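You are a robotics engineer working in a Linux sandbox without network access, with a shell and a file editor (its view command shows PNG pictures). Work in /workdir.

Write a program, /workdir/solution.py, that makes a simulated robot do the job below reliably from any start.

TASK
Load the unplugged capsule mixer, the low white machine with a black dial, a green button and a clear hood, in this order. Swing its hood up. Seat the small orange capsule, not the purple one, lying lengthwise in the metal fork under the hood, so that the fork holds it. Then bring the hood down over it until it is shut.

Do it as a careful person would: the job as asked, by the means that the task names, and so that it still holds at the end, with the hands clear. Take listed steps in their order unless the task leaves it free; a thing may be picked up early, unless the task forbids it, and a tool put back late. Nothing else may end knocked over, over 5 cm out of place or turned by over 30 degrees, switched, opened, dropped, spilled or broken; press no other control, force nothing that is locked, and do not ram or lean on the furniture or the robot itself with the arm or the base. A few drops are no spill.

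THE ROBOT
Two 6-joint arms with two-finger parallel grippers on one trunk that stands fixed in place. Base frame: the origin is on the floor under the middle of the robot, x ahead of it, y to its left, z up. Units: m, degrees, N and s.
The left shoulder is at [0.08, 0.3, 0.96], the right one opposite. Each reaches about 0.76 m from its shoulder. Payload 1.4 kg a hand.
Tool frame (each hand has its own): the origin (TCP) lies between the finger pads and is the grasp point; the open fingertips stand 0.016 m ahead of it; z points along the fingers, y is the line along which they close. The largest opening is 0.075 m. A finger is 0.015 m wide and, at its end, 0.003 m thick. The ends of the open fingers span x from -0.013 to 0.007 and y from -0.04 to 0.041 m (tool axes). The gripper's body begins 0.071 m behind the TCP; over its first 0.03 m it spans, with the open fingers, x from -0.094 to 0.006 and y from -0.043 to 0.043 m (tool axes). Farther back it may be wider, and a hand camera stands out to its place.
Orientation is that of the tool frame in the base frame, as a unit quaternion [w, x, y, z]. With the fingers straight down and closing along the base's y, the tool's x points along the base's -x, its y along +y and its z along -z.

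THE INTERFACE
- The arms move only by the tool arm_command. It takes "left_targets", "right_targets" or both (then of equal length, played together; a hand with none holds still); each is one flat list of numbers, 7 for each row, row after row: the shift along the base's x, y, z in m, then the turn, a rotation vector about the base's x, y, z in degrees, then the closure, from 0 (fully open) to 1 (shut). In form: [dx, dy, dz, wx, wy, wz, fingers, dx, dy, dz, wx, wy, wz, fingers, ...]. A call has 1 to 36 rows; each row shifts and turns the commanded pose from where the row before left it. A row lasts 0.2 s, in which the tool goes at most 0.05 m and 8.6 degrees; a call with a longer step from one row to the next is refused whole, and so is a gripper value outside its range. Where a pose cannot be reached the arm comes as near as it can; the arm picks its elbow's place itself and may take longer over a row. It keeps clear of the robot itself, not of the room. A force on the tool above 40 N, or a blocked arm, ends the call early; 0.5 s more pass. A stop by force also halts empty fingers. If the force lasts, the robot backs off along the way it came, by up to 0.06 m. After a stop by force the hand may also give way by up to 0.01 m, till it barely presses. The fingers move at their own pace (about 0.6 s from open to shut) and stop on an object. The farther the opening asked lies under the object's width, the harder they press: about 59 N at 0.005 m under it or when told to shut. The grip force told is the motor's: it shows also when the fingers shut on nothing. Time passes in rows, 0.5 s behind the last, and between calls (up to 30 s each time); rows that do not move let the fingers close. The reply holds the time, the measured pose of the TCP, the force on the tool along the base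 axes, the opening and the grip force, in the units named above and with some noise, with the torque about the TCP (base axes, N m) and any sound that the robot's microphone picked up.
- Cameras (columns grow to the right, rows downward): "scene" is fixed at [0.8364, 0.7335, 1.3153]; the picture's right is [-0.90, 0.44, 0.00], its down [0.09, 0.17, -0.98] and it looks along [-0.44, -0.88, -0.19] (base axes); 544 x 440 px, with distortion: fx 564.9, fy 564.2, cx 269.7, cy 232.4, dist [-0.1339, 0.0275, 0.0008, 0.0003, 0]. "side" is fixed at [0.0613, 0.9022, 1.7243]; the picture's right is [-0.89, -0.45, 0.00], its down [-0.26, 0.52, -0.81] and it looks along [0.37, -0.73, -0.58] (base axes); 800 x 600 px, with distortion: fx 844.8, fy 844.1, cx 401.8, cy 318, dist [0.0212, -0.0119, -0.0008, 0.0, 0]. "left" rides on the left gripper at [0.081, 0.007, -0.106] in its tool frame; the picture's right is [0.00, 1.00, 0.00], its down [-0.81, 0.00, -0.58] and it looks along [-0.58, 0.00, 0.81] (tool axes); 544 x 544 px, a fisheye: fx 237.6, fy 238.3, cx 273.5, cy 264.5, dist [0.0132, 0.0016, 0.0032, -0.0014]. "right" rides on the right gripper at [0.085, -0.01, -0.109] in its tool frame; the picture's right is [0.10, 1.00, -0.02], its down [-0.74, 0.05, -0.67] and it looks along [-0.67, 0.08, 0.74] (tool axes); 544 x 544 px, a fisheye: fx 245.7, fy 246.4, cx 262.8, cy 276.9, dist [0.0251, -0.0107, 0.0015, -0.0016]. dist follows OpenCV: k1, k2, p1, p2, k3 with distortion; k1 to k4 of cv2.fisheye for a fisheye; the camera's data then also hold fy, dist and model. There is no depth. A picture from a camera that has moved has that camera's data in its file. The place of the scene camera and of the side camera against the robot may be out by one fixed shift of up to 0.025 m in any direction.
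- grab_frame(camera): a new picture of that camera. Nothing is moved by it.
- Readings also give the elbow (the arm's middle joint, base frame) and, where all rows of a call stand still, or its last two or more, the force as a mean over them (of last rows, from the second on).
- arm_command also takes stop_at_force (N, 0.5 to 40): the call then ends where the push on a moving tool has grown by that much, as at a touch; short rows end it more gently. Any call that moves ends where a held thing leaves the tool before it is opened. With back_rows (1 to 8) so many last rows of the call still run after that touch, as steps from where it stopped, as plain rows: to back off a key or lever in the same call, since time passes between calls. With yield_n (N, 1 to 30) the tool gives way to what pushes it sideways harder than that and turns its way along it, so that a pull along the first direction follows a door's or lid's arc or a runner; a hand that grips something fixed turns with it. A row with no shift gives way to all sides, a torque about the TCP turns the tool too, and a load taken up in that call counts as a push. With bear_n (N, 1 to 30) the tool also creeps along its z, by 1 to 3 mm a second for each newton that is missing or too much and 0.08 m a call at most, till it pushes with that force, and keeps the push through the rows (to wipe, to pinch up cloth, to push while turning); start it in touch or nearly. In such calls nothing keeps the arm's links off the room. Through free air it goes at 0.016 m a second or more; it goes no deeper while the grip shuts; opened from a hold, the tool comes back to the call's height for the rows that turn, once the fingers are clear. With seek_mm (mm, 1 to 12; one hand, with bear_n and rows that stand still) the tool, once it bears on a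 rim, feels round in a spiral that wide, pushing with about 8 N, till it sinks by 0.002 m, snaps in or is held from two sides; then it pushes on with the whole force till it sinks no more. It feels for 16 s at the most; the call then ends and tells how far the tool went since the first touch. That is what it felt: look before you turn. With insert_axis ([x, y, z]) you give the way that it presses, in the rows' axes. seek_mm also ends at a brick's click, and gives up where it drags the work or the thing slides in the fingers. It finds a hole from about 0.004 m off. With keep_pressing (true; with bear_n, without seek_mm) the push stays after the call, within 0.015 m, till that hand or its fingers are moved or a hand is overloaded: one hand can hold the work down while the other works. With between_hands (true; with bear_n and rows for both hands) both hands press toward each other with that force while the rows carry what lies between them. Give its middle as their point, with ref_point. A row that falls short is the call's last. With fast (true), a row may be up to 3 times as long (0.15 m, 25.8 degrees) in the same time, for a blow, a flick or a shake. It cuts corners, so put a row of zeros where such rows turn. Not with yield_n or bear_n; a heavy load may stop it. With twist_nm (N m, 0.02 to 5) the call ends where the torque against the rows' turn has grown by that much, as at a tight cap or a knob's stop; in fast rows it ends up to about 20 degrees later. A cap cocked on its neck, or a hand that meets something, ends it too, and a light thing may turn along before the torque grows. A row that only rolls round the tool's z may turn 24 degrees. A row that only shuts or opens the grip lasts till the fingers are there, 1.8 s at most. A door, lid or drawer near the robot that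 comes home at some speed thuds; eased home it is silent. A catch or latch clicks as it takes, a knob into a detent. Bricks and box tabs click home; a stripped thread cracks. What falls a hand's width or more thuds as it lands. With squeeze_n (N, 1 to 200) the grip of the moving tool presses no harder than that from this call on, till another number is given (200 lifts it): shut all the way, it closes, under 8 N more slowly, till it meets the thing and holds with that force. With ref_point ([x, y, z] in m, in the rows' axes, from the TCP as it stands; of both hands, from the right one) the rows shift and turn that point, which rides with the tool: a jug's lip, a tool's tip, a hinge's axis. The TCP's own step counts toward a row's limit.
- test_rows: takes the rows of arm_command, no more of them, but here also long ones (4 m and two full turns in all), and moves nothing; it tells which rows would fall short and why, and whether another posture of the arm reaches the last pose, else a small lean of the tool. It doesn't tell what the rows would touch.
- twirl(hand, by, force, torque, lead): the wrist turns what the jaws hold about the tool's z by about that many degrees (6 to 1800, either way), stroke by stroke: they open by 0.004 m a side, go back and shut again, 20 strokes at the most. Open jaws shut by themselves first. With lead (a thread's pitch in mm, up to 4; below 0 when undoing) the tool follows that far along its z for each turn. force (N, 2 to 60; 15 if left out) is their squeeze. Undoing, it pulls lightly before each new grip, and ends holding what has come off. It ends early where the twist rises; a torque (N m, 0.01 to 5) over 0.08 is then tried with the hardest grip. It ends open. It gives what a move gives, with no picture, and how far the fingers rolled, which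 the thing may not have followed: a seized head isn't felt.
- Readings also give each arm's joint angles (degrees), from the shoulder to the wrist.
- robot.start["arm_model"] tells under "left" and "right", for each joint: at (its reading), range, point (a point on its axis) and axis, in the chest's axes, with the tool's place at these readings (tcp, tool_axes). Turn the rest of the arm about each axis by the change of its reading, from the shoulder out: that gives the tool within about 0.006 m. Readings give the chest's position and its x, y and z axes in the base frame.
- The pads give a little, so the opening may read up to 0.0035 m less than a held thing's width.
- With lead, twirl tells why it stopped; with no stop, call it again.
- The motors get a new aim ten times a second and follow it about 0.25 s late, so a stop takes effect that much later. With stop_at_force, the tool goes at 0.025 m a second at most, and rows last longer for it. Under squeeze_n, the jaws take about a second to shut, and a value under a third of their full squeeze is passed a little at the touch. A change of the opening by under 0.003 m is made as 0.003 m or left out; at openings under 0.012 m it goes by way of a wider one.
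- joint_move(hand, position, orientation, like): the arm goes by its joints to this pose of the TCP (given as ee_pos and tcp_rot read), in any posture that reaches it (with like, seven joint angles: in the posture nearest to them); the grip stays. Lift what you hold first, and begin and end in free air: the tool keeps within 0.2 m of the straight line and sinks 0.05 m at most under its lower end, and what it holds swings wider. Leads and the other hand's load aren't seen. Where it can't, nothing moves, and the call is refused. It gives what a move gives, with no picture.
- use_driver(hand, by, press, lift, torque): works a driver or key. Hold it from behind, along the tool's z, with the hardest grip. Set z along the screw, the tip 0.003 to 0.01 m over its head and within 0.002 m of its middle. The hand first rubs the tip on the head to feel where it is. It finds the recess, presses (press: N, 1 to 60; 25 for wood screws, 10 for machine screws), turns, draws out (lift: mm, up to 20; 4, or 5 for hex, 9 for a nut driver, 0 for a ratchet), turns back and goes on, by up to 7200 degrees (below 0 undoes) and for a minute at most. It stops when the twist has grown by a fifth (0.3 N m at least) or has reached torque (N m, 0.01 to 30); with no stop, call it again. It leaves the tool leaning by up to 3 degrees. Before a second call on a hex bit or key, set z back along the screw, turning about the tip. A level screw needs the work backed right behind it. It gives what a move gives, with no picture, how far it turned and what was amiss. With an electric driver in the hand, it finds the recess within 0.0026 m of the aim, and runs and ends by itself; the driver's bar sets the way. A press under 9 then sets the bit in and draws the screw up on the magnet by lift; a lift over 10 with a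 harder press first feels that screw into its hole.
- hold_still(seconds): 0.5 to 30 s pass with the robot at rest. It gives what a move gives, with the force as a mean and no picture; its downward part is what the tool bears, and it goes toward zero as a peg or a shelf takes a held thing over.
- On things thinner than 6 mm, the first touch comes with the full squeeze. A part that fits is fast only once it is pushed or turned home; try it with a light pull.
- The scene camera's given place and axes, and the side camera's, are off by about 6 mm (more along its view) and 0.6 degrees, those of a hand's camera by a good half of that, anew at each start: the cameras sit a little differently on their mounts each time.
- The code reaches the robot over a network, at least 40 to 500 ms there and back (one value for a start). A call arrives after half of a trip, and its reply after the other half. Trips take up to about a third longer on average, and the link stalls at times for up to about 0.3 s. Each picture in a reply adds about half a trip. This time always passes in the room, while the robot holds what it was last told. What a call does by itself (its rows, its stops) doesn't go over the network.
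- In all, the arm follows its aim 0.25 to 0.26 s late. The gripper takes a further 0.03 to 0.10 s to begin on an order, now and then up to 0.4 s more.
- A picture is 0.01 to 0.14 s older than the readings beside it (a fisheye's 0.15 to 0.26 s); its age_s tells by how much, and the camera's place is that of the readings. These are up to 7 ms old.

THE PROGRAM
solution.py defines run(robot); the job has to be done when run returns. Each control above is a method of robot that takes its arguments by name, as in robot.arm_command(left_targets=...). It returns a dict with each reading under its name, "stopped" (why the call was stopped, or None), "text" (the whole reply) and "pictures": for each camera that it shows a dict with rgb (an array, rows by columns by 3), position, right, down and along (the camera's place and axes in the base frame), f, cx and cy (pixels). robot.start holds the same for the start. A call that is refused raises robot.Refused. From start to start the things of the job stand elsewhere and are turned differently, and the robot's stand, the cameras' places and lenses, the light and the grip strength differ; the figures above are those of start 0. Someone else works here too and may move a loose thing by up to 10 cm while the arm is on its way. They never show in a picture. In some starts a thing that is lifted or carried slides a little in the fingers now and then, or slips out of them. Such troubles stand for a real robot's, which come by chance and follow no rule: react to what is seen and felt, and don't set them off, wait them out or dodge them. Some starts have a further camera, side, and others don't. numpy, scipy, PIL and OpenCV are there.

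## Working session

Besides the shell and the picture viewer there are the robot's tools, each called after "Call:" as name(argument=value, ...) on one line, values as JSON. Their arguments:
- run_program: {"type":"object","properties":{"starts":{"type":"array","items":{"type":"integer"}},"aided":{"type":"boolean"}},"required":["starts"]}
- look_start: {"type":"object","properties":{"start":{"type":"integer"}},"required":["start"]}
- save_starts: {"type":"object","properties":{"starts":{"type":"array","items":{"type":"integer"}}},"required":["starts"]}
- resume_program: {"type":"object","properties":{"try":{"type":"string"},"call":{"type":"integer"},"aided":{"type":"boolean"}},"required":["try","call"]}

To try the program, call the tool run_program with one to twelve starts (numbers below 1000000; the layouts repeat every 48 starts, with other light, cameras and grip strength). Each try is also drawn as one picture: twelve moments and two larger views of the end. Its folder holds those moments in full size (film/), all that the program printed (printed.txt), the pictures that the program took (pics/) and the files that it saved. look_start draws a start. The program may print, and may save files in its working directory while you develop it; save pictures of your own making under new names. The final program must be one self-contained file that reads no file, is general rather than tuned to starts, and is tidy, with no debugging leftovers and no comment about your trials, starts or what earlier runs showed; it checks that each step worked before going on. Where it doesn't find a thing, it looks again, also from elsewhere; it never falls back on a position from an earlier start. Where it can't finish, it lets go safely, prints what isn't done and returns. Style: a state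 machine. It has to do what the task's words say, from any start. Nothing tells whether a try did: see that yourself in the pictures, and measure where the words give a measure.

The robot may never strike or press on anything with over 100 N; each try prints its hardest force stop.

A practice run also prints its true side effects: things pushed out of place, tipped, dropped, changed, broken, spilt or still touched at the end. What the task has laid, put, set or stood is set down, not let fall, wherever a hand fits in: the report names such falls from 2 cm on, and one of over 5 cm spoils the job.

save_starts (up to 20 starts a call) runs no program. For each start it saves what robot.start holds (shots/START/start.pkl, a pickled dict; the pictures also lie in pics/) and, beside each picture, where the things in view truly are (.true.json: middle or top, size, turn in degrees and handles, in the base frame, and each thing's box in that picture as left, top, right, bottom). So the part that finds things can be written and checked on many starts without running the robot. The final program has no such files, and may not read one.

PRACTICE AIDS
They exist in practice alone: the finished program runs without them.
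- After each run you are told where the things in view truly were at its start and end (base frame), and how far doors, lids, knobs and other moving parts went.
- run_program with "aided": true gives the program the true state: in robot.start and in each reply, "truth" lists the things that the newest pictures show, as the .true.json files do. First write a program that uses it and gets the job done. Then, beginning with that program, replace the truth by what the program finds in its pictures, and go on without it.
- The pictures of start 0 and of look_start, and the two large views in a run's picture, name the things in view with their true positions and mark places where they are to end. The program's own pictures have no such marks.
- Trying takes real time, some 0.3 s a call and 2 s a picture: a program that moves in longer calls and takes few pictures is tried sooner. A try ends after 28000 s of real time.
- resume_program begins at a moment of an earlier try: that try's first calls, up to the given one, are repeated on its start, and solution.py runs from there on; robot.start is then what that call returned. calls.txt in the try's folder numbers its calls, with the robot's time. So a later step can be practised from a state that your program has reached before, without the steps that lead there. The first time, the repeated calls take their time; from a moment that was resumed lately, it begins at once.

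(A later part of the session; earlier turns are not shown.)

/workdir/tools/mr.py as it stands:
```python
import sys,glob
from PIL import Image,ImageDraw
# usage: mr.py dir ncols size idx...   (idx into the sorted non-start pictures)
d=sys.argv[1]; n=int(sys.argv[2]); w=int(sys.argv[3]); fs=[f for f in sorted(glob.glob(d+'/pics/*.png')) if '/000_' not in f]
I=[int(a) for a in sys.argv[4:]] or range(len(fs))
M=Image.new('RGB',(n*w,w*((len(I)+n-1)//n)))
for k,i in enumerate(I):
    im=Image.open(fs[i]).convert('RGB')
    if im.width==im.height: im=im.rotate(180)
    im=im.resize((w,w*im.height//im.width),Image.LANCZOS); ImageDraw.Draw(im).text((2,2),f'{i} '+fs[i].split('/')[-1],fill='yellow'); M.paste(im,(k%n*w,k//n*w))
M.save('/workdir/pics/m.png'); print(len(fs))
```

Call:
run_program(starts=[5], aided=true)

```text
start 5: the program ran to its end; ended at 34 s after 27 calls; force stops 0; side effects: mixer hood is still touched; picture: runs/006_start5/film.png
truly, at the start (base frame, m): mixer hood middle [0.634, 0.144, 0.983], turned to -0.0 degrees (shut 0.0, open 100.0); cement capsule middle [0.576, -0.108, 0.857], turned 145.0 degrees; mixer fork inside top [0.634, 0.144, 0.957], turned -85.0 degrees; mixer time dial middle [0.518, 0.187, 0.896], turned to 0.0 degrees (shut 0.0, open 140.0); mixer start button middle [0.535, 0.076, 0.896], slid to -0.0 (shut 0.0, open 0.003); capsule mixer middle [0.633, 0.144, 0.9], turned -85.0 degrees; mixer fork middle [0.637, 0.145, 0.958], slid to 0.0 (shut -0.005, open 0.005); root canal top drawer middle [0.659, 0.327, 0.716], slid to 0.0 (shut 0.0, open 0.36); cement capsule middle [0.693, -0.215, 0.857], turned -85.0 degrees; composite syringe middle [0.69, 0.432, 0.858], turned -85.0 degrees; brace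 top drawer middle [0.706, -0.236, 0.716], slid to -0.0 (shut 0.0, open 0.36); dappen dish middle [0.778, -0.265, 0.864], turned -85.0 degrees; root canal third drawer middle [0.659, 0.327, 0.578], slid to 0.0 (shut 0.0, open 0.36); control vial middle [0.804, 0.389, 0.878], turned -85.0 degrees; capsule mixer cord middle [0.806, 0.181, 0.873]; brace third drawer middle [0.706, -0.236, 0.578], slid to 0.0 (shut 0.0, open 0.36)
truly, at the end (base frame, m): mixer hood middle [0.666, 0.15, 0.983], turned to 0.1 degrees (shut 0.0, open 100.0); cement capsule middle [0.576, -0.108, 0.857], turned 145.0 degrees; mixer fork inside top [0.665, 0.15, 0.957], turned -88.0 degrees; mixer fork middle [0.669, 0.15, 0.958], slid to -0.0 (shut -0.005, open 0.005); mixer start button middle [0.564, 0.086, 0.896], slid to -0.0 (shut 0.0, open 0.003); mixer time dial middle [0.551, 0.198, 0.896], turned to 0.0 degrees (shut 0.0, open 140.0); capsule mixer middle [0.664, 0.15, 0.9], turned -88.0 degrees; capsule mixer cord middle [0.827, 0.182, 0.874]; composite syringe middle [0.69, 0.432, 0.858], turned -85.0 degrees; root canal top drawer middle [0.659, 0.327, 0.716], slid to 0.0 (shut 0.0, open 0.36); control vial middle [0.804, 0.389, 0.878], turned -85.0 degrees; composite test block middle [0.853, -0.078, 0.858], turned -80.0 degrees; cement capsule middle [0.693, -0.215, 0.857], turned -85.0 degrees; capsule mixer plug middle [0.966, 0.148, 0.872], turned -87.0 degrees; spore vial middle [0.808, 0.47, 0.878], turned -85.0 degrees
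truly, parts that move: mixer hood turns from 0 (shut) to 100 (open) degrees: -0 at the start, -0 to 0.1 on the way, 0.1 at the end; mixer time dial turns from 0 (shut) to 140 (open) degrees: 0 at the start, 0 to 0 on the way, 0 at the end; mixer start button slides from 0 (shut) to 3 (open) mm: -0 at the start, -0 to -0 on the way, -0 at the end; mixer fork slides from -5 (shut) to 5 (open) mm: 0 at the start, 0 to 0 on the way, -0 at the end; root canal top drawer slides from 0 (shut) to 360 (open) mm: 0 at the start, 0 to 0 on the way, 0 at the end; brace top drawer slides from 0 (shut) to 360 (open) mm: -0 at the start, -0 to -0 on the way, -0 at the end; root canal third drawer slides from 0 (shut) to 360 (open) mm: 0 at the start, 0 to 0 on the way, 0 at the end; brace third drawer slides from 0 (shut) to 360 (open) mm: 0 at the start, 0 to 0 on the way, 0 at the end
EXCEPTION ['go',r,k]); s.truth=r.get('truth'); s.t=r['t']
           ~~~~~~~~~~~~^^
Refused: row 1 steps farther than a row can; nothing moved
```

```bash
cd /workdir; d=$(ls -d runs/* | tail -1); sed 's/cap \[.*//' $d/out.txt; python3 tools/mr.py $d 3 600 4 8 10 14 16 18
```

```text
  1 2s l 5 tip [373.7 300.3 946.4] err [-1.7  0.8 -1.1] F [-1.  -0.3 -3. ] hood -0.0 
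  2 4s l 8 tip [ 379.2  212.5 1094.3] err [ 1.  -2.3  0.9] F [ 0.9  1.2 -0.7] hood -0.0 
    3 find_mixer True [646.9 138.2 849.2] 4.7 hood -0.0
  4 7s r 5 tip [-312.4 -414.9   96.6] err [-1.4 -0.  -0.6] F [ 0.8  0.1 -2.6] hood -0.0 
  5 10s r 9 tip [-303.4 -302.   244.3] err [-0.5  0.   0.1] F [ 0.9 -1.  -0.1] hood -0.0 
    6 find_mixer True [645.8 144.2 850.4] 5.2 hood -0.0
    6 find_capsule True [ 591.6 -111.8  857.1] 145
  7 l grip 20.0 -> 19.8 0.0 hood -0.0 
  8 14s l 8 tip [-150.3    0.7  182. ] err [-0.4  0.7  2. ] F [0.2 0.6 2.5] hood -0.0 
    9 track_mixer True [643.8 144.3 851. ] 5.0 hood -0.1
  10 17s l 5 tip [-110.8    1.3  123.3] err [-0.9  1.2  1.3] F [-0.3 -0.5  1.5] hood -0.0 
    11 track_mixer True [643.3 146.2 850.2] 5.3 hood -0.1
  12 18s l 1 tip [-110.4    1.   123.4] err [-0.5  0.9 -1.6] F [-2.  -0.6  1.6] hood -0.0 
  13 19s l 1 tip [-108.9   -1.4  119.9] err [ 1.3 -1.3  0.9] F [ 0.6 -0.1  1.9] hood -0.0 
  14 20s l 1 tip [-112.1    3.4  114.3] err [-2.2  1.2 -7.7] F [ 3.9 -2.1 -1.2] hood -0.0 
  15 22s l 1 tip [-108.8   -1.1  123.5] err [ 1.3 -1.   1.5] F [ 0.4  0.  -3.9] hood -0.0 
  16 23s l 1 tip [-105.4   -1.9  126.8] err [ 1.7 -1.7  4.8] F [-3.4  0.5 -0.3] hood -0.0 
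  17 24s l 1 tip [-111.4    0.9  120.8] err [-1.5  1.7 -2.2] F [ 3.6 -2.2  0. ] hood -0.0 
  18 26s l 5 tip [-86.7  -2.  119.5] err [-18.5  -3.7  -2.5] F [-18.6   1.5   3.3] hood -0.0 
  19 27s l 2 tip [-70.   -1.5 117.7] err [-1.8 -1.7 -4.3] F [-14.5   2.8   1.7] hood -0.0 
  20 28s l 1 tip [-70.1  -1.6 118.2] err [-2.  -1.8 -3.8] F [-3.3 -2.5  3.8] hood -0.0 
  21 29s l 1 tip [-70.   -1.1 118.9] err [-1.9 -1.3 -3.1] F [-8.8  0.4 -0.3] hood 0.0 
    22 track_mixer False [643.3 146.2 850.2] 5.3 hood -0.1
    22 find_mixer False [643.3 146.2 850.2] 5.3 hood -0.1
  24 34s l 13 tip [-56.1   7.6 123. ] err [-23.8   5.4 -70.7] F [-12.5   0.   -5.8] hood 0.1 
    26 track_mixer False [643.3 146.2 850.2] 5.3 hood 30.0
    26 find_mixer False [643.3 146.2 850.2] 5.3 hood 30.0
Traceback (most recent call last):
  File "solution.py", line 878, in run
    try: _main(r)
         ~~~~~^^^
  File "solution.py", line 826, in run
    L.glide(at(-68,0,128,70+a1/5,a1-6),pace=.01,free=False); L.arm.grip(.02)
    ~~~~~~~^^^^^^^^^^^^^^^^^^^^^^^^^^^^^^^^^^^^^^^^^^^^^^^^
  File "solution.py", line 775, in glide
    return self.arm.follow(self.path_through(list(poses), pace), **options)
           ~~~~~~~~~~~~~~~^^^^^^^^^^^^^^^^^^^^^^^^^^^^^^^^^^^^^^^^^^^^^^^^^
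  File "solution.py", line 861, in _fo
    r=_follow(s,path,free,**k); B=s.robot.B; t=B.tool(s.hand); e=t(FINGERTIP)-B.tool(s.hand,path[-1])(FINGERTIP)
  File "solution.py", line 392, in follow
    played = self.send(poses + poses[-1:], **options)
  File "solution.py", line 368, in send
    reply = self.robot.arm_command(**{self.hand + "_targets": rows}, **options)
  File "solution.py", line 844, in arm_command
    r=s.r.arm_command(**k); LOG.append(['go',r,k]); s.truth=r.get('truth'); s.t=r['t']
Refused: row 1 steps farther than a row can; nothing moved
Traceback (most recent call last):
  File "/workdir/tools/mr.py", line 8, in <module>
    im=Image.open(fs[i]).convert('RGB')
                  ~~^^^
IndexError: list index out of range
```

```bash
cd /workdir && ls -la . src dev tools runs && wc -l src/*.py && cat src/10_geometry.py src/20_shapes.py src/30_picture.py
```

```text
.:
total 80
drwxr-xr-x  9 agent agent  4096 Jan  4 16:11 .
drwxr-xr-x 22 root  root   4096 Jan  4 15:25 ..
drwxr-xr-x  2 agent agent  4096 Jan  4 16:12 dev
drwxr-xr-x  2 agent agent  4096 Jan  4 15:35 pics
drwxr-xr-x  8 agent agent  4096 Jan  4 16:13 runs
drwxr-xr-x 54 agent agent  4096 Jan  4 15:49 shots
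-rw-r--r--  1 agent agent 43263 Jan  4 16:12 solution.py
drwxr-xr-x  2 agent agent  4096 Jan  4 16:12 src
drwxr-xr-x  3 agent agent  4096 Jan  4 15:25 start0
drwxr-xr-x  2 agent agent  4096 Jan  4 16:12 tools

dev:
total 116
drwxr-xr-x 2 agent agent  4096 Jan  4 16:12 .
drwxr-xr-x 9 agent agent  4096 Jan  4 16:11 ..
-rw-r--r-- 1 agent agent  4469 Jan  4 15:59 base0.py
-rw-r--r-- 1 agent agent  1388 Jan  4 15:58 cam0.py
-rw-r--r-- 1 agent agent   695 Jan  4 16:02 data.py
-rw-r--r-- 1 agent agent  1381 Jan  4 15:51 e1.py
-rw-r--r-- 1 agent agent  1528 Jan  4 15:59 e2.py
-rw-r--r-- 1 agent agent  1654 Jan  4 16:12 e3.py
-rw-r--r-- 1 agent agent   493 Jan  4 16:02 f1.py
-rw-r--r-- 1 agent agent   920 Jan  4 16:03 f2.py
-rw-r--r-- 1 agent agent  1676 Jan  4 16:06 f3.py
-rw-r--r-- 1 agent agent   668 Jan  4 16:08 f4.py
-rw-r--r-- 1 agent agent  2202 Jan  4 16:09 f5.py
-rw-r--r-- 1 agent agent  7027 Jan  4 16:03 fit0.py
-rw-r--r-- 1 agent agent  1687 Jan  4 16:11 off.py
-rw-r--r-- 1 agent agent   587 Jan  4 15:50 reach.py
-rw-r--r-- 1 agent agent  1004 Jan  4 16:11 t1.py
-rw-r--r-- 1 agent agent  2769 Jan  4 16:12 wrap.py
-rw-r--r-- 1 agent agent 36458 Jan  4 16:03 x.pkl

runs:
total 32
drwxr-xr-x 8 agent agent 4096 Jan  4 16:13 .
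drwxr-xr-x 9 agent agent 4096 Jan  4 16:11 ..
drwxr-xr-x 4 agent agent 4096 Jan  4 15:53 004_start0
drwxr-xr-x 4 agent agent 4096 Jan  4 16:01 005_start0
drwxr-xr-x 4 agent agent 4096 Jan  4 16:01 005_start1
drwxr-xr-x 4 agent agent 4096 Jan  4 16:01 005_start2
drwxr-xr-x 4 agent agent 4096 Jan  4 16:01 005_start3
drwxr-xr-x 4 agent agent 4096 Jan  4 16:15 006_start5

src:
total 56
drwxr-xr-x 2 agent agent 4096 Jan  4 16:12 .
drwxr-xr-x 9 agent agent 4096 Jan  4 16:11 ..
-rw-r--r-- 1 agent agent 2970 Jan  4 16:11 10_geometry.py
-rw-r--r-- 1 agent agent 1915 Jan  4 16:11 20_shapes.py
-rw-r--r-- 1 agent agent 7473 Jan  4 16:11 30_picture.py
-rw-r--r-- 1 agent agent 5914 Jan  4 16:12 40_arm.py
-rw-r--r-- 1 agent agent 7424 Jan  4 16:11 50_belief.py
-rw-r--r-- 1 agent agent 7963 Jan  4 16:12 60_sight.py
-rw-r--r-- 1 agent agent 5181 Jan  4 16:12 70_hand.py

tools:
total 32
drwxr-xr-x 2 agent agent 4096 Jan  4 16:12 .
drwxr-xr-x 9 agent agent 4096 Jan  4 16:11 ..
-rwxr-xr-x 1 agent agent   97 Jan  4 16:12 mk.sh
-rw-r--r-- 1 agent agent  369 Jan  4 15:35 mont.py
-rw-r--r-- 1 agent agent  668 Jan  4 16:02 mr.py
-rw-r--r-- 1 agent agent 1009 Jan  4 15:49 tab.py
-rw-r--r-- 1 agent agent  812 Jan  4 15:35 tr.py
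-rw-r--r-- 1 agent agent  641 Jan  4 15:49 zoomtrue.py
   97 src/10_geometry.py
   41 src/20_shapes.py
  145 src/30_picture.py
  126 src/40_arm.py
  154 src/50_belief.py
  140 src/60_sight.py
  104 src/70_hand.py
  807 total
import itertools
from collections import namedtuple

import cv2
import numpy as np
from scipy.spatial.transform import Rotation

MM = 0.001
HANDS = ("left", "right")
UP = np.array([0.0, 0.0, 1.0])


class Trouble(Exception):
    """A step did not work out."""


# ---------------------------------------------------------------- geometry

def turn(vector):
    return cv2.Rodrigues(np.asarray(vector, float))[0]


def turn_vector(matrix):
    return Rotation.from_matrix(matrix).as_rotvec()


def unit(v):
    return v / (np.linalg.norm(v, axis=-1, keepdims=True) + 1e-15)


def wrap(degrees, period=360.0):
    return (degrees + period / 2) % period - period / 2


def heading(v):
    return np.degrees(np.arctan2(v[1], v[0]))


class Pose:
    """A rigid placement: pose(points) maps points, pose @ other chains."""

    def __init__(self, p=(0, 0, 0), R=None):
        self.p = np.array(p, float)
        self.R = np.eye(3) if R is None else R

    def __call__(self, points):
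        return np.asarray(points, float) @ self.R.T + self.p

    def __matmul__(self, other):
        return Pose(self(other.p), self.R @ other.R)

    def inverse(self):
        return Pose(-self.p @ self.R, self.R.T)

    def shifted(self, by):
        return Pose(self.p + by, self.R)

    def toward(self, other, share):
        spin = turn(share * turn_vector(other.R @ self.R.T))
        return Pose(self.p + share * (other.p - self.p), spin @ self.R)

    def gap(self, other):
        """Distance in m and angle in degrees to another pose."""
        angle = np.linalg.norm(turn_vector(other.R @ self.R.T))
        return np.linalg.norm(other.p - self.p), np.degrees(angle)


def tool_axes(azimuth, tilt, lean=0.0, roll=0.0):
    """Fingers tilted from straight down toward the azimuth, then leant sideways."""
    a, t, s, r = np.radians([azimuth, tilt, lean, roll])
    down = np.diag([-1.0, 1.0, -1.0])
    return turn([0, 0, a]) @ turn([s, 0, 0]) @ turn([0, -t, 0]) @ down @ turn([0, 0, r])


def putting(point, place, axes):
    """The tool pose with these axes that brings a point of the tool to a place."""
    return Pose(np.asarray(place) - axes @ point, axes)


def box(xs, ys, zs, radius=0.0):
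    """Corner points (m) of a box given in mm, its edges rounded by the radius."""
    corners = np.array(list(itertools.product(xs, ys, zs)), float)
    if radius:
        outward = np.sign(corners - corners.mean(0))[:, None]
        fan = unit(np.array(list(itertools.product((0.0, 1.0), repeat=3))[1:]))
        corners = (corners[:, None] + radius * outward * (fan - 1)).reshape(-1, 3)
    return corners * MM


def cylinder(first, second, radius):
    """Rim points (m) of a cylinder given in mm that lies along a coordinate axis."""
    angle = np.arange(24) * np.pi / 12
    ring = radius * np.c_[0 * angle, np.cos(angle), np.sin(angle)]
    ring = np.roll(ring, np.abs(np.subtract(first, second)).argmax(), axis=1)
    return np.r_[ring + first, ring + second] * MM


# ---------------------------------------------------------------- shapes
# A part is a convex shape. Its outline is sought where the colour mix (weights of
# red, green and blue) falls outward by at least the contrast, every few pixels.
Part = namedtuple("Part", "body points mix contrast spacing")
DARK = (-0.33, -0.33, -0.33)
ORANGE = (1.0, -0.2, -0.8)

# Mixer and shut hood: origin on the counter under the fork, x to the back, z up.
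# Capsule: origin in its middle, x toward the plunger.
PARTS = {
    "tab": Part("hood", box((-82.5, -60.5), (-29.1, 29.1), (136.5, 143.1), 1.6), (-1.2, 0.4, 0.4), 0.06, 2.5),
    "shell": Part("hood", box((-60.5, 68), (-74.2, 74.2), (96.8, 148.6)), (-1, 0.5, 0.5), 0.012, 6),
    "button": Part("mixer", cylinder((-107.6, -60, 46), (-103.7, -60, 46), 10.8), (-0.8, 0.8, -0.5), 0.05, 2),
    "dial": Part("mixer", cylinder((-121.9, 52, 46), (-103.7, 52, 46), 9.7), DARK, 0.06, 2.5),
    "panel": Part("mixer", box((-103.7, -102.7), (-83.5, 83.5), (16.5, 78.5)), DARK, 0.03, 6),
    "screen": Part("mixer", box((-103.7, -103.6), (-33.1, 16.9), (36.6, 58.5)), (-0.2, 1, -0.8), 0.012, 5),
    "fork": Part("mixer", box((-12, 12), (-21.5, 21.5), (104, 115), 1), DARK, 0.04, 2),
    "barrel": Part("capsule", cylinder((-16.5, 0, 0), (8, 0, 0), 6.2), ORANGE, 0.05, 1.5),
    "flange": Part("capsule", box((7.5, 10.5), (-7, 7), (-7, 7), 1), ORANGE, 0.05, 1.5),
}
FRONT = ("button", "dial", "panel", "screen")
HOOD = ("tab", "shell")
CAPSULE = ("barrel", "flange")

HINGE = np.array([73, 0, 99]) * MM
FORK_FLOOR = 107 * MM
CAPSULE_LENGTH = 33 * MM
CAPSULE_RADIUS = 7 * MM

# The gripper, in its tool frame.
FULL_OPENING = 75 * MM
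FINGERTIP = np.array([3, 0, 18]) * MM
FINGERTIP_HALF_THICKNESS = 1.25 * MM


def hood_pose(angle):
    """The hood in the mixer's frame, swung up by this angle (radians)."""
    swing = turn([0, angle, 0])
    return Pose(HINGE - swing @ HINGE, swing)


# ---------------------------------------------------------------- pictures

Blob = namedtuple("Blob", "middle area")
# Points of a body, each of which belongs on the line through a pixel across a normal.
Marks = namedtuple("Marks", "body points pixels normals")


def point_marks(body, points, pixels):
    """Marks that tie points to pixels in both directions."""
    normals = np.tile(np.eye(2), (len(points), 1))
    return Marks(body, np.repeat(points, 2, axis=0), np.repeat(pixels, 2, axis=0), normals)


def sample(image, pixels, outside=0):
    """Interpolates an image at a two-dimensional array of pixel positions."""
    return cv2.remap(image, np.float32(pixels), None, cv2.INTER_LINEAR, borderValue=outside)


def blobs(mask, least):
    """Connected patches of a mask, the largest first."""
    _, _, stats, middles = cv2.connectedComponentsWithStats(np.uint8(mask))
    found = [Blob(m, s[4]) for m, s in zip(middles[1:], stats[1:]) if s[4] >= least]
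    return sorted(found, key=lambda blob: -blob.area)


def camera_pose(data):
    axes = np.array([data["right"], data["down"], data["along"]], float).T
    return Pose(data["position"], Rotation.from_matrix(axes).as_matrix())


class Picture:
    """A white-balanced picture of a hand's fisheye camera."""

    def __init__(self, data, hand, joints, opening):
        self.hand, self.joints, self.opening = hand, joints, opening
        self.focal = np.array([data["f"], data["fy"]])
        self.centre = np.array([data["cx"], data["cy"]])
        self.distortion = np.r_[np.asarray(data["dist"])[::-1], 1.0]
        raw = cv2.GaussianBlur(np.float32(data["rgb"]), (0, 0), 0.6)
        level = raw.mean(2)
        self.rgb = raw / np.median(raw[level >= np.percentile(level, 60)], axis=0)
        self.hidden = self.robot_mask()

    def robot_mask(self):
        """Large black areas: the grippers and the rim round the lens."""
        black = np.uint8((self.rgb.mean(2) < 0.42) & (np.ptp(self.rgb, axis=2) < 0.12))
        thick = cv2.morphologyEx(black, cv2.MORPH_OPEN, np.ones((7, 7)))
        _, labels, stats, _ = cv2.connectedComponentsWithStats(thick)
        mask = thick * (stats[labels, 4] > 2500)
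        for _ in range(8):
            mask = cv2.dilate(mask, np.ones((3, 3))) * black
        return np.float32(cv2.dilate(mask, np.ones((5, 5))))

    def colour(self, name):
        r, g, b = self.rgb.transpose(2, 0, 1)
        if name == "teal":
            return ((g + b) / 2 > 1.7 * r + 0.05) & (b > 0.8 * g) & (g > 0.65 * b)
        if name == "green":
            return g > 1.25 * np.maximum(r, b) + 0.03
        if name == "orange":
            return (r > 1.3 * g + 0.02) & (g > 1.2 * b + 0.01) & (r > 0.22)
        return self.rgb.max(2) < 0.38

    def project(self, points):
        """Pixels of points in the camera's frame."""
        side = np.hypot(points[..., 0], points[..., 1]) + 1e-12
        angle = np.arctan2(side, points[..., 2])
        bent = angle * np.polyval(self.distortion, np.minimum(angle, 1.4) ** 2)
        return points[..., :2] * (bent / side)[..., None] * self.focal + self.centre

    def ray(self, pixels):
        flat = (np.asarray(pixels, float) - self.centre) / self.focal
        angle = bent = np.linalg.norm(flat, axis=-1, keepdims=True)
        for _ in range(8):
            angle = bent / np.polyval(self.distortion, np.minimum(angle, 1.4) ** 2)
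        return np.concatenate([unit(flat) * np.sin(angle), np.cos(angle)], axis=-1)

    def shows(self, pixels):
        return sample(self.hidden, pixels[None], 1)[0] < 0.1

    def outline(self, points, pose, spacing):
        """Points, pixels and outward normals along the outline of a convex shape."""
        seen = pose(points)
        ahead = unit(seen.mean(0))
        across = unit(np.cross([0, 1, 0], ahead))
        depth = np.maximum(seen @ ahead, 5 * MM)
        flat = np.c_[seen @ across, seen @ np.cross(ahead, across)] / depth[:, None]
        first = cv2.convexHull(np.float32(1000 * flat), returnPoints=False).ravel()
        second = np.roll(first, -1)
        corners = self.project(seen)
        lengths = np.linalg.norm(corners[second] - corners[first], axis=1) + 1e-9
        ends = np.cumsum(lengths)
        count = max(4, int(ends[-1] / spacing))
        along = (np.arange(count) + 0.5) * ends[-1] / count
        side = np.searchsorted(ends, along)
        span = points[second[side]] - points[first[side]]
        spots = points[second[side]] - ((ends[side] - along) / lengths[side])[:, None] * span
        pixels = self.project(pose(spots))
        tangents = unit(self.project(pose(spots + 1e-3 * span)) - pixels)
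        return spots, pixels, np.c_[tangents[:, 1], -tangents[:, 0]]

    def edges(self, part, pose, reach, covers=()):
        """Marks on the edges within reach (pixels) of a part's expected outline,
        and how many were sought. Covers are outlines that hide it."""
        spots, pixels, normals = self.outline(part.points, pose, part.spacing)
        sought = self.shows(pixels)
        for cover in covers:
            sought &= [cv2.pointPolygonTest(np.float32(cover), tuple(p), True) < -0.3 for p in pixels]
        steps = np.arange(-reach - 1.5, reach + 1.6, 0.5)
        lines = pixels[:, None] + steps[:, None] * normals[:, None]
        level = sample(self.rgb, lines) @ np.float32(part.mix)
        fall = level[:, :-4] - level[:, 4:]
        fall[sample(self.hidden, lines[:, 2:-2], 1) > 0.1] = np.nan
        before, here, after, steps = fall[:, :-2], fall[:, 1:-1], fall[:, 2:], steps[3:-3]
        score = np.where((here >= before) & (here > after), here, 0) * np.exp(-0.5 * (steps / reach) ** 2)
        rows = np.flatnonzero(sought & (score.max(1) > part.contrast))
        best = rows, score.argmax(1)[rows]
        bend = np.minimum(before[best] - 2 * here[best] + after[best], -1e-9)
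        offsets = steps[best[1]] + 0.25 * (before[best] - after[best]) / bend
        found = pixels[rows] + offsets[:, None] * normals[rows]
        return Marks(part.body, spots[rows], found, normals[rows]), int(sought.sum())

    def fingertip(self, pixel, direction, reach=16):
        """The end of the black finger that points in this direction near this pixel."""
        normal = np.array([-direction[1], direction[0]])
        along = np.arange(-reach - 12, reach, 0.25)
        across = np.arange(-reach - 8, reach + 8, 0.25)
        patch = sample(self.rgb.max(2), pixel + along[:, None, None] * direction + across[:, None] * normal)
        limit = np.percentile(patch[:40], 4) + 0.12
        for _ in range(2):
            count, labels, stats, _ = cv2.connectedComponentsWithStats(np.uint8(patch < limit))
            rooted = [k for k in range(1, count) if stats[k, 1] == 0]
            finger = labels == max(rooted, key=lambda k: stats[k, 4], default=-1)
            widths = finger.sum(1) / 4
            end = max(np.flatnonzero(widths >= 1.5), default=0)
            if not 40 < end < len(along) - 12:
                return None
            middle = np.nonzero(finger[end - 12:end - 3])[1].mean()
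            behind = np.percentile(patch[end - 20:end + 16, max(0, int(middle) - 28):int(middle) + 28], 60)
            limit = (behind + np.median(patch[end - 40:end - 12][finger[end - 40:end - 12]])) / 2
        if behind - limit < 0.1 or not (5 < widths[end - 12] < 9.5 and 8 < widths[end - 40] < 17.5):
            return None
        return pixel + along[end] * direction + (across[0] + middle / 4) * normal
```

```bash
cd /workdir && cat src/40_arm.py src/50_belief.py
```

```text
# ---------------------------------------------------------------- arms

class Chain:
    """Kinematics of an arm as its motors read it."""
    USED = [0, 1, 3, 4, 5, 6]
    ELBOW_LEAST = np.radians(25)

    def __init__(self, start, hand):
        model = start["arm_model"][hand]
        chest = Pose(start["chest position"], np.array(start["chest axes"]).T)
        self.rest = np.radians(model["at"])[self.USED]
        self.low, self.high = (np.radians(model["range"])[self.USED] + np.radians([4, -4])).T
        self.low[2] = self.ELBOW_LEAST
        self.points = chest(np.array(model["point"])[self.USED])
        self.axes = unit(np.array(model["axis"])[self.USED]) @ chest.R.T
        self.tool = chest @ Pose(model["tcp"], Rotation.from_matrix(np.array(model["tool_axes"]).T).as_matrix())

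    def links(self, joints):
        """The tool's pose, and a point and the direction of each joint's axis."""
        moved, points, axes = Pose(), [], []
        for point, axis, angle in zip(self.points, self.axes, joints - self.rest):
            points.append(moved(point))
            axes.append(moved.R @ axis)
            spin = turn(axis * angle)
            moved = moved @ Pose(point - spin @ point, spin)
        return moved @ self.tool, np.array(points), np.array(axes)

    def forward(self, joints):
        return self.links(joints)[0]

    def jacobian(self, joints):
        tool, points, axes = self.links(joints)
        return np.r_[np.cross(axes, tool.p - points).T, axes.T]

    def solve(self, target, joints, forward=None, limited=True):
        """Joint angles near these that bring the tool to the target, and the miss in m."""
        weights = np.array([1, 1, 1, 0.2, 0.2, 0.2])
        miss = np.inf
        for _ in range(40):
            tool = (forward or self.forward)(joints)
            error = weights * np.r_[target.p - tool.p, turn_vector(target.R @ tool.R.T)]
            before, miss = miss, np.linalg.norm(error)
            if miss < 2e-5 or abs(before - miss) < 1e-3 * miss:
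                break
            slope = weights[:, None] * self.jacobian(joints)
            step = np.linalg.solve(slope.T @ slope + 2e-5 * np.eye(6), slope.T @ error)
            joints = joints + step * min(1, 0.4 / np.abs(step).max())
            if limited:
                joints = np.clip(joints, self.low, self.high)
        return joints, miss


class Arm:
    """Drives an arm through joint angles, leading each joint by its friction and sag."""
    FRICTION = np.radians([0.25, 0.4, 0.6, 0.6, 0.45, 0.35])

    def __init__(self, robot, hand):
        self.robot, self.hand = robot, hand
        self.chain = Chain(robot.start, hand)
        self.base = self.chain.points[0]
        self.read(robot.start)
        self.mount = self.pose.inverse() @ camera_pose(robot.start["pictures"][hand])
        self.aim = self.pose
        self.aimed_opening = FULL_OPENING
        self.sag = np.zeros(6)
        self.sense = np.zeros(6)

    def read(self, reply):
        w, x, y, z = reply[self.hand + "_tcp_rot"]
        self.pose = Pose(reply[self.hand + "_ee_pos"], Rotation.from_quat([x, y, z, w]).as_matrix())
        rough = np.radians(reply[self.hand + "_joint angles"])[Chain.USED]
        self.joints = self.chain.solve(self.pose, rough, limited=False)[0]
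        self.opening = reply[self.hand + "_grip_width"]
        self.force = np.array(reply[self.hand + "_wrist_force"])

    def send(self, poses, **options):
        """Commands one row for each pose. Tells whether all of them were played."""
        closure = float(np.clip(1 - self.aimed_opening / FULL_OPENING, 0, 1))
        for first in range(0, len(poses), 36):
            rows = []
            for pose in poses[first:first + 36]:
                spin = np.degrees(turn_vector(pose.R @ self.aim.R.T))
                rows += np.r_[pose.p - self.aim.p, spin, closure].tolist()
                self.aim = pose
            reply = self.robot.arm_command(**{self.hand + "_targets": rows}, **options)
            self.read(reply)
            if reply["stopped"] or "out of reach" in reply["text"]:
                self.aim = self.pose
                return False
        return True

    def joint_path(self, stops):
        """Rows of joint angles through these stops."""
        path = []
        for start, end in zip([self.joints] + stops, stops):
            rough = [self.chain.forward(joints) for joints in np.linspace(start, end, 7)]
            distance, angle = 6 * np.max([a.gap(b) for a, b in zip(rough, rough[1:])], axis=0)
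            count = int(max(distance / 0.025, angle / 5.5, np.abs(end - start).max() / 0.12)) + 1
            path += list(np.linspace(start, end, count + 1)[1:])
        return path

    def follow(self, path, free=True, **options):
        """Plays joint angles row by row. A move in free air teaches the sag."""
        poses, start = [], self.joints
        for before, joints in zip([start] + path, path):
            moving = np.abs(joints - before) > np.radians(0.03)
            self.sense = np.where(moving, np.sign(joints - before), self.sense)
            poses.append(self.chain.forward(joints + self.sag + self.sense * self.FRICTION))
        played = self.send(poses + poses[-1:], **options)
        if played and free:
            self.sag = np.clip(self.sag + 0.8 * (path[-1] - self.joints), -0.025, 0.025)
        return played

    def grip(self, opening, **options):
        """Moves the fingers alone and returns the opening that they reach."""
        self.aimed_opening = opening
        self.send([self.aim] * 2, **options)
        return self.opening

    def picture(self):
        data = self.robot.grab_frame(camera=self.hand)["pictures"][self.hand]
        tool = camera_pose(data) @ self.mount.inverse()
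        self.joints = self.chain.solve(tool, self.joints, limited=False)[0]
        return Picture(data, self.hand, self.joints, self.opening)


# ---------------------------------------------------------------- belief

Fit = namedtuple("Fit", "state covariance matched sought")


def share(fit, names):
    """How much of the visible outlines of these parts a fit explains."""
    return sum(fit.matched.get(n, 0) for n in names) / max(1, sum(fit.sought.get(n, 0) for n in names))


class Belief:
    """A Kalman filter over where the things are and how each arm's readings are off."""
    MIXER, HOOD_ANGLE, CAPSULE = np.arange(4), np.array([4]), np.arange(5, 8)
    ARM = {"left": np.arange(8, 32), "right": np.arange(32, 56)}
    # An arm's errors: joint play, joint offsets, bending under its weight,
    # shift of the whole arm, turn and shift of the camera on its bracket.
    PLAY = np.radians([0.12, 0.12, 0.15, 0.3, 0.3, 0.35])
    ARM_SPREAD = np.r_[PLAY, np.radians([0.7, 0.7, 0.8, 3, 1.5, 3]), [0.03] * 3,
                       [5 * MM] * 3, np.radians([0.45] * 3), [3 * MM] * 3]

    def __init__(self, arms):
        self.arms = arms
        self.state = np.zeros(56)
        self.covariance = np.diag(np.r_[np.ones(8), self.ARM_SPREAD, self.ARM_SPREAD] ** 2)
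        self.seen_at = {hand: arm.joints for hand, arm in arms.items()}
        self.rest_slope = {hand: arm.chain.jacobian(arm.chain.rest) for hand, arm in arms.items()}

    @property
    def mixer(self):
        return self.body("mixer", self.state)

    @property
    def capsule(self):
        return self.body("capsule", self.state)

    @property
    def hood_angle(self):
        return np.degrees(self.state[4])

    @staticmethod
    def body(name, state):
        if name == "capsule":
            return Pose([state[5], state[6], state[2] + CAPSULE_RADIUS], turn([0, 0, state[7]]))
        mixer = Pose(state[:3], turn([0, 0, state[3]]))
        return mixer @ hood_pose(state[4]) if name == "hood" else mixer

    def tool(self, hand, joints=None, state=None):
        """Where the tool truly is at these joint readings."""
        chain, rest = self.arms[hand].chain, self.rest_slope[hand]
        joints = self.arms[hand].joints if joints is None else joints
        errors = (self.state if state is None else state)[self.ARM[hand]]
        bending = np.r_[0, errors[12:15], 0, 0] * (chain.jacobian(joints)[2] - rest[2])
        tool = chain.forward(joints + errors[:6] + errors[6:12] + bending)
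        return tool.shifted(errors[15:18] - rest[:3] @ errors[6:12])

    def mount(self, hand, state=None):
        errors = (self.state if state is None else state)[self.ARM[hand]]
        return self.arms[hand].mount @ Pose(errors[21:24], turn(errors[18:21]))

    def camera(self, picture, state=None):
        return self.tool(picture.hand, picture.joints, state) @ self.mount(picture.hand, state)

    def joints_for(self, hand, pose, near=None):
        """Joint readings at which the tool truly has this pose, or None."""
        chain = self.arms[hand].chain
        joints, miss = chain.solve(pose, chain.rest if near is None else near, lambda q: self.tool(hand, q))
        return joints if miss < 0.5 * MM else None

    def forget(self, where, spread, values=None):
        self.covariance[where, :] = self.covariance[:, where] = 0
        self.covariance[where, where] = np.square(spread)
        if values is not None:
            self.state[where] = values

    def loosen(self, where, spread):
        self.covariance[where, where] += np.square(spread)

    def accept(self, fit):
        self.state, self.covariance = fit.state.copy(), fit.covariance.copy()

    def arrive(self, picture):
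        """The joints' play is partly new after each move; the fingertips locate the camera."""
        hand, play = picture.hand, self.ARM[picture.hand][:6]
        kept = 0.93 * np.exp(-np.linalg.norm(picture.joints - self.seen_at[hand]) / 0.7)
        self.seen_at[hand] = picture.joints
        self.state[play] *= kept
        self.covariance[play, :] *= kept
        self.covariance[:, play] *= kept
        self.loosen(play, self.PLAY * np.sqrt(1 - kept ** 2))
        if picture.opening < 0.6 * FULL_OPENING:
            return
        marks = []
        for side in (-1, 1):
            tip = FINGERTIP + [0, side * (picture.opening / 2 + FINGERTIP_HALF_THICKNESS), 0]
            root = tip + np.array([0, side * 2.5, -16]) * MM
            expected, behind = picture.project(self.mount(hand).inverse()([tip, root]))
            found = picture.fingertip(expected, unit(expected - behind))
            if found is not None:
                marks += [point_marks("tool", [tip], [found])] * 4
        if marks:
            state = self.adjust(picture, marks, self.state, 4)[0]
            self.state, self.covariance = self.adjust(picture, marks, state, 1)

    def in_view(self, picture, state):
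        """Each body's pose in the camera's frame."""
        to_camera = self.camera(picture, state).inverse()
        poses = {name: to_camera @ self.body(name, state) for name in ("mixer", "hood", "capsule")}
        return dict(poses, tool=self.mount(picture.hand, state).inverse())

    def misses(self, picture, marks, state):
        poses = self.in_view(picture, state)
        return np.concatenate([((picture.project(poses[m.body](m.points)) - m.pixels) * m.normals).sum(1)
                               for m in marks])

    def adjust(self, picture, marks, state, noise):
        """State and covariance that best agree with the belief and with marks this noisy (pixels)."""
        misses = self.misses(picture, marks, state)
        slope = np.zeros((len(misses), len(state)))
        for k in np.r_[:8, self.ARM[picture.hand]]:
            nudged = state.copy()
            nudged[k] += 1e-6
            slope[:, k] = (self.misses(picture, marks, nudged) - misses) / 1e-6
        known = np.linalg.inv(self.covariance)
        for _ in range(4):
            weighted = slope.T / (noise ** 2 + (misses / 0.7) ** 2)
            information = known + weighted @ slope
            state = state - np.linalg.solve(information, weighted @ misses + known @ (state - self.state))
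            misses = self.misses(picture, marks, state)
        covariance = np.linalg.inv(information)
        return state, (covariance + covariance.T) / 2

    def fit(self, picture, names, reaches, state=None):
        """Draws the outlines of these parts onto the picture's edges, from coarse to fine."""
        state = self.state if state is None else state
        covariance, found = self.covariance, {}
        for reach in reaches:
            found = find_edges(picture, names, self.in_view(picture, state), reach)
            state, covariance = self.adjust(picture, [marks for marks, _ in found.values()], state, reach / 2.5)
        matched = {name: int((np.abs(self.misses(picture, [marks], state)) < 1.2).sum())
                   for name, (marks, _) in found.items()}
        return Fit(state, covariance, matched, {name: sought for name, (_, sought) in found.items()})


def find_edges(picture, names, poses, reach):
    """Marks and the number sought for each part, given the bodies' poses in the camera's frame."""
    found = {}
    for name in names:
        part = PARTS[name]
        others = [PARTS[other] for other in CAPSULE if name in CAPSULE and other != name]
        covers = [picture.outline(other.points, poses[other.body], 2)[1] for other in others]
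        found[name] = picture.edges(part, poses[part.body], reach, covers)
    return found
```

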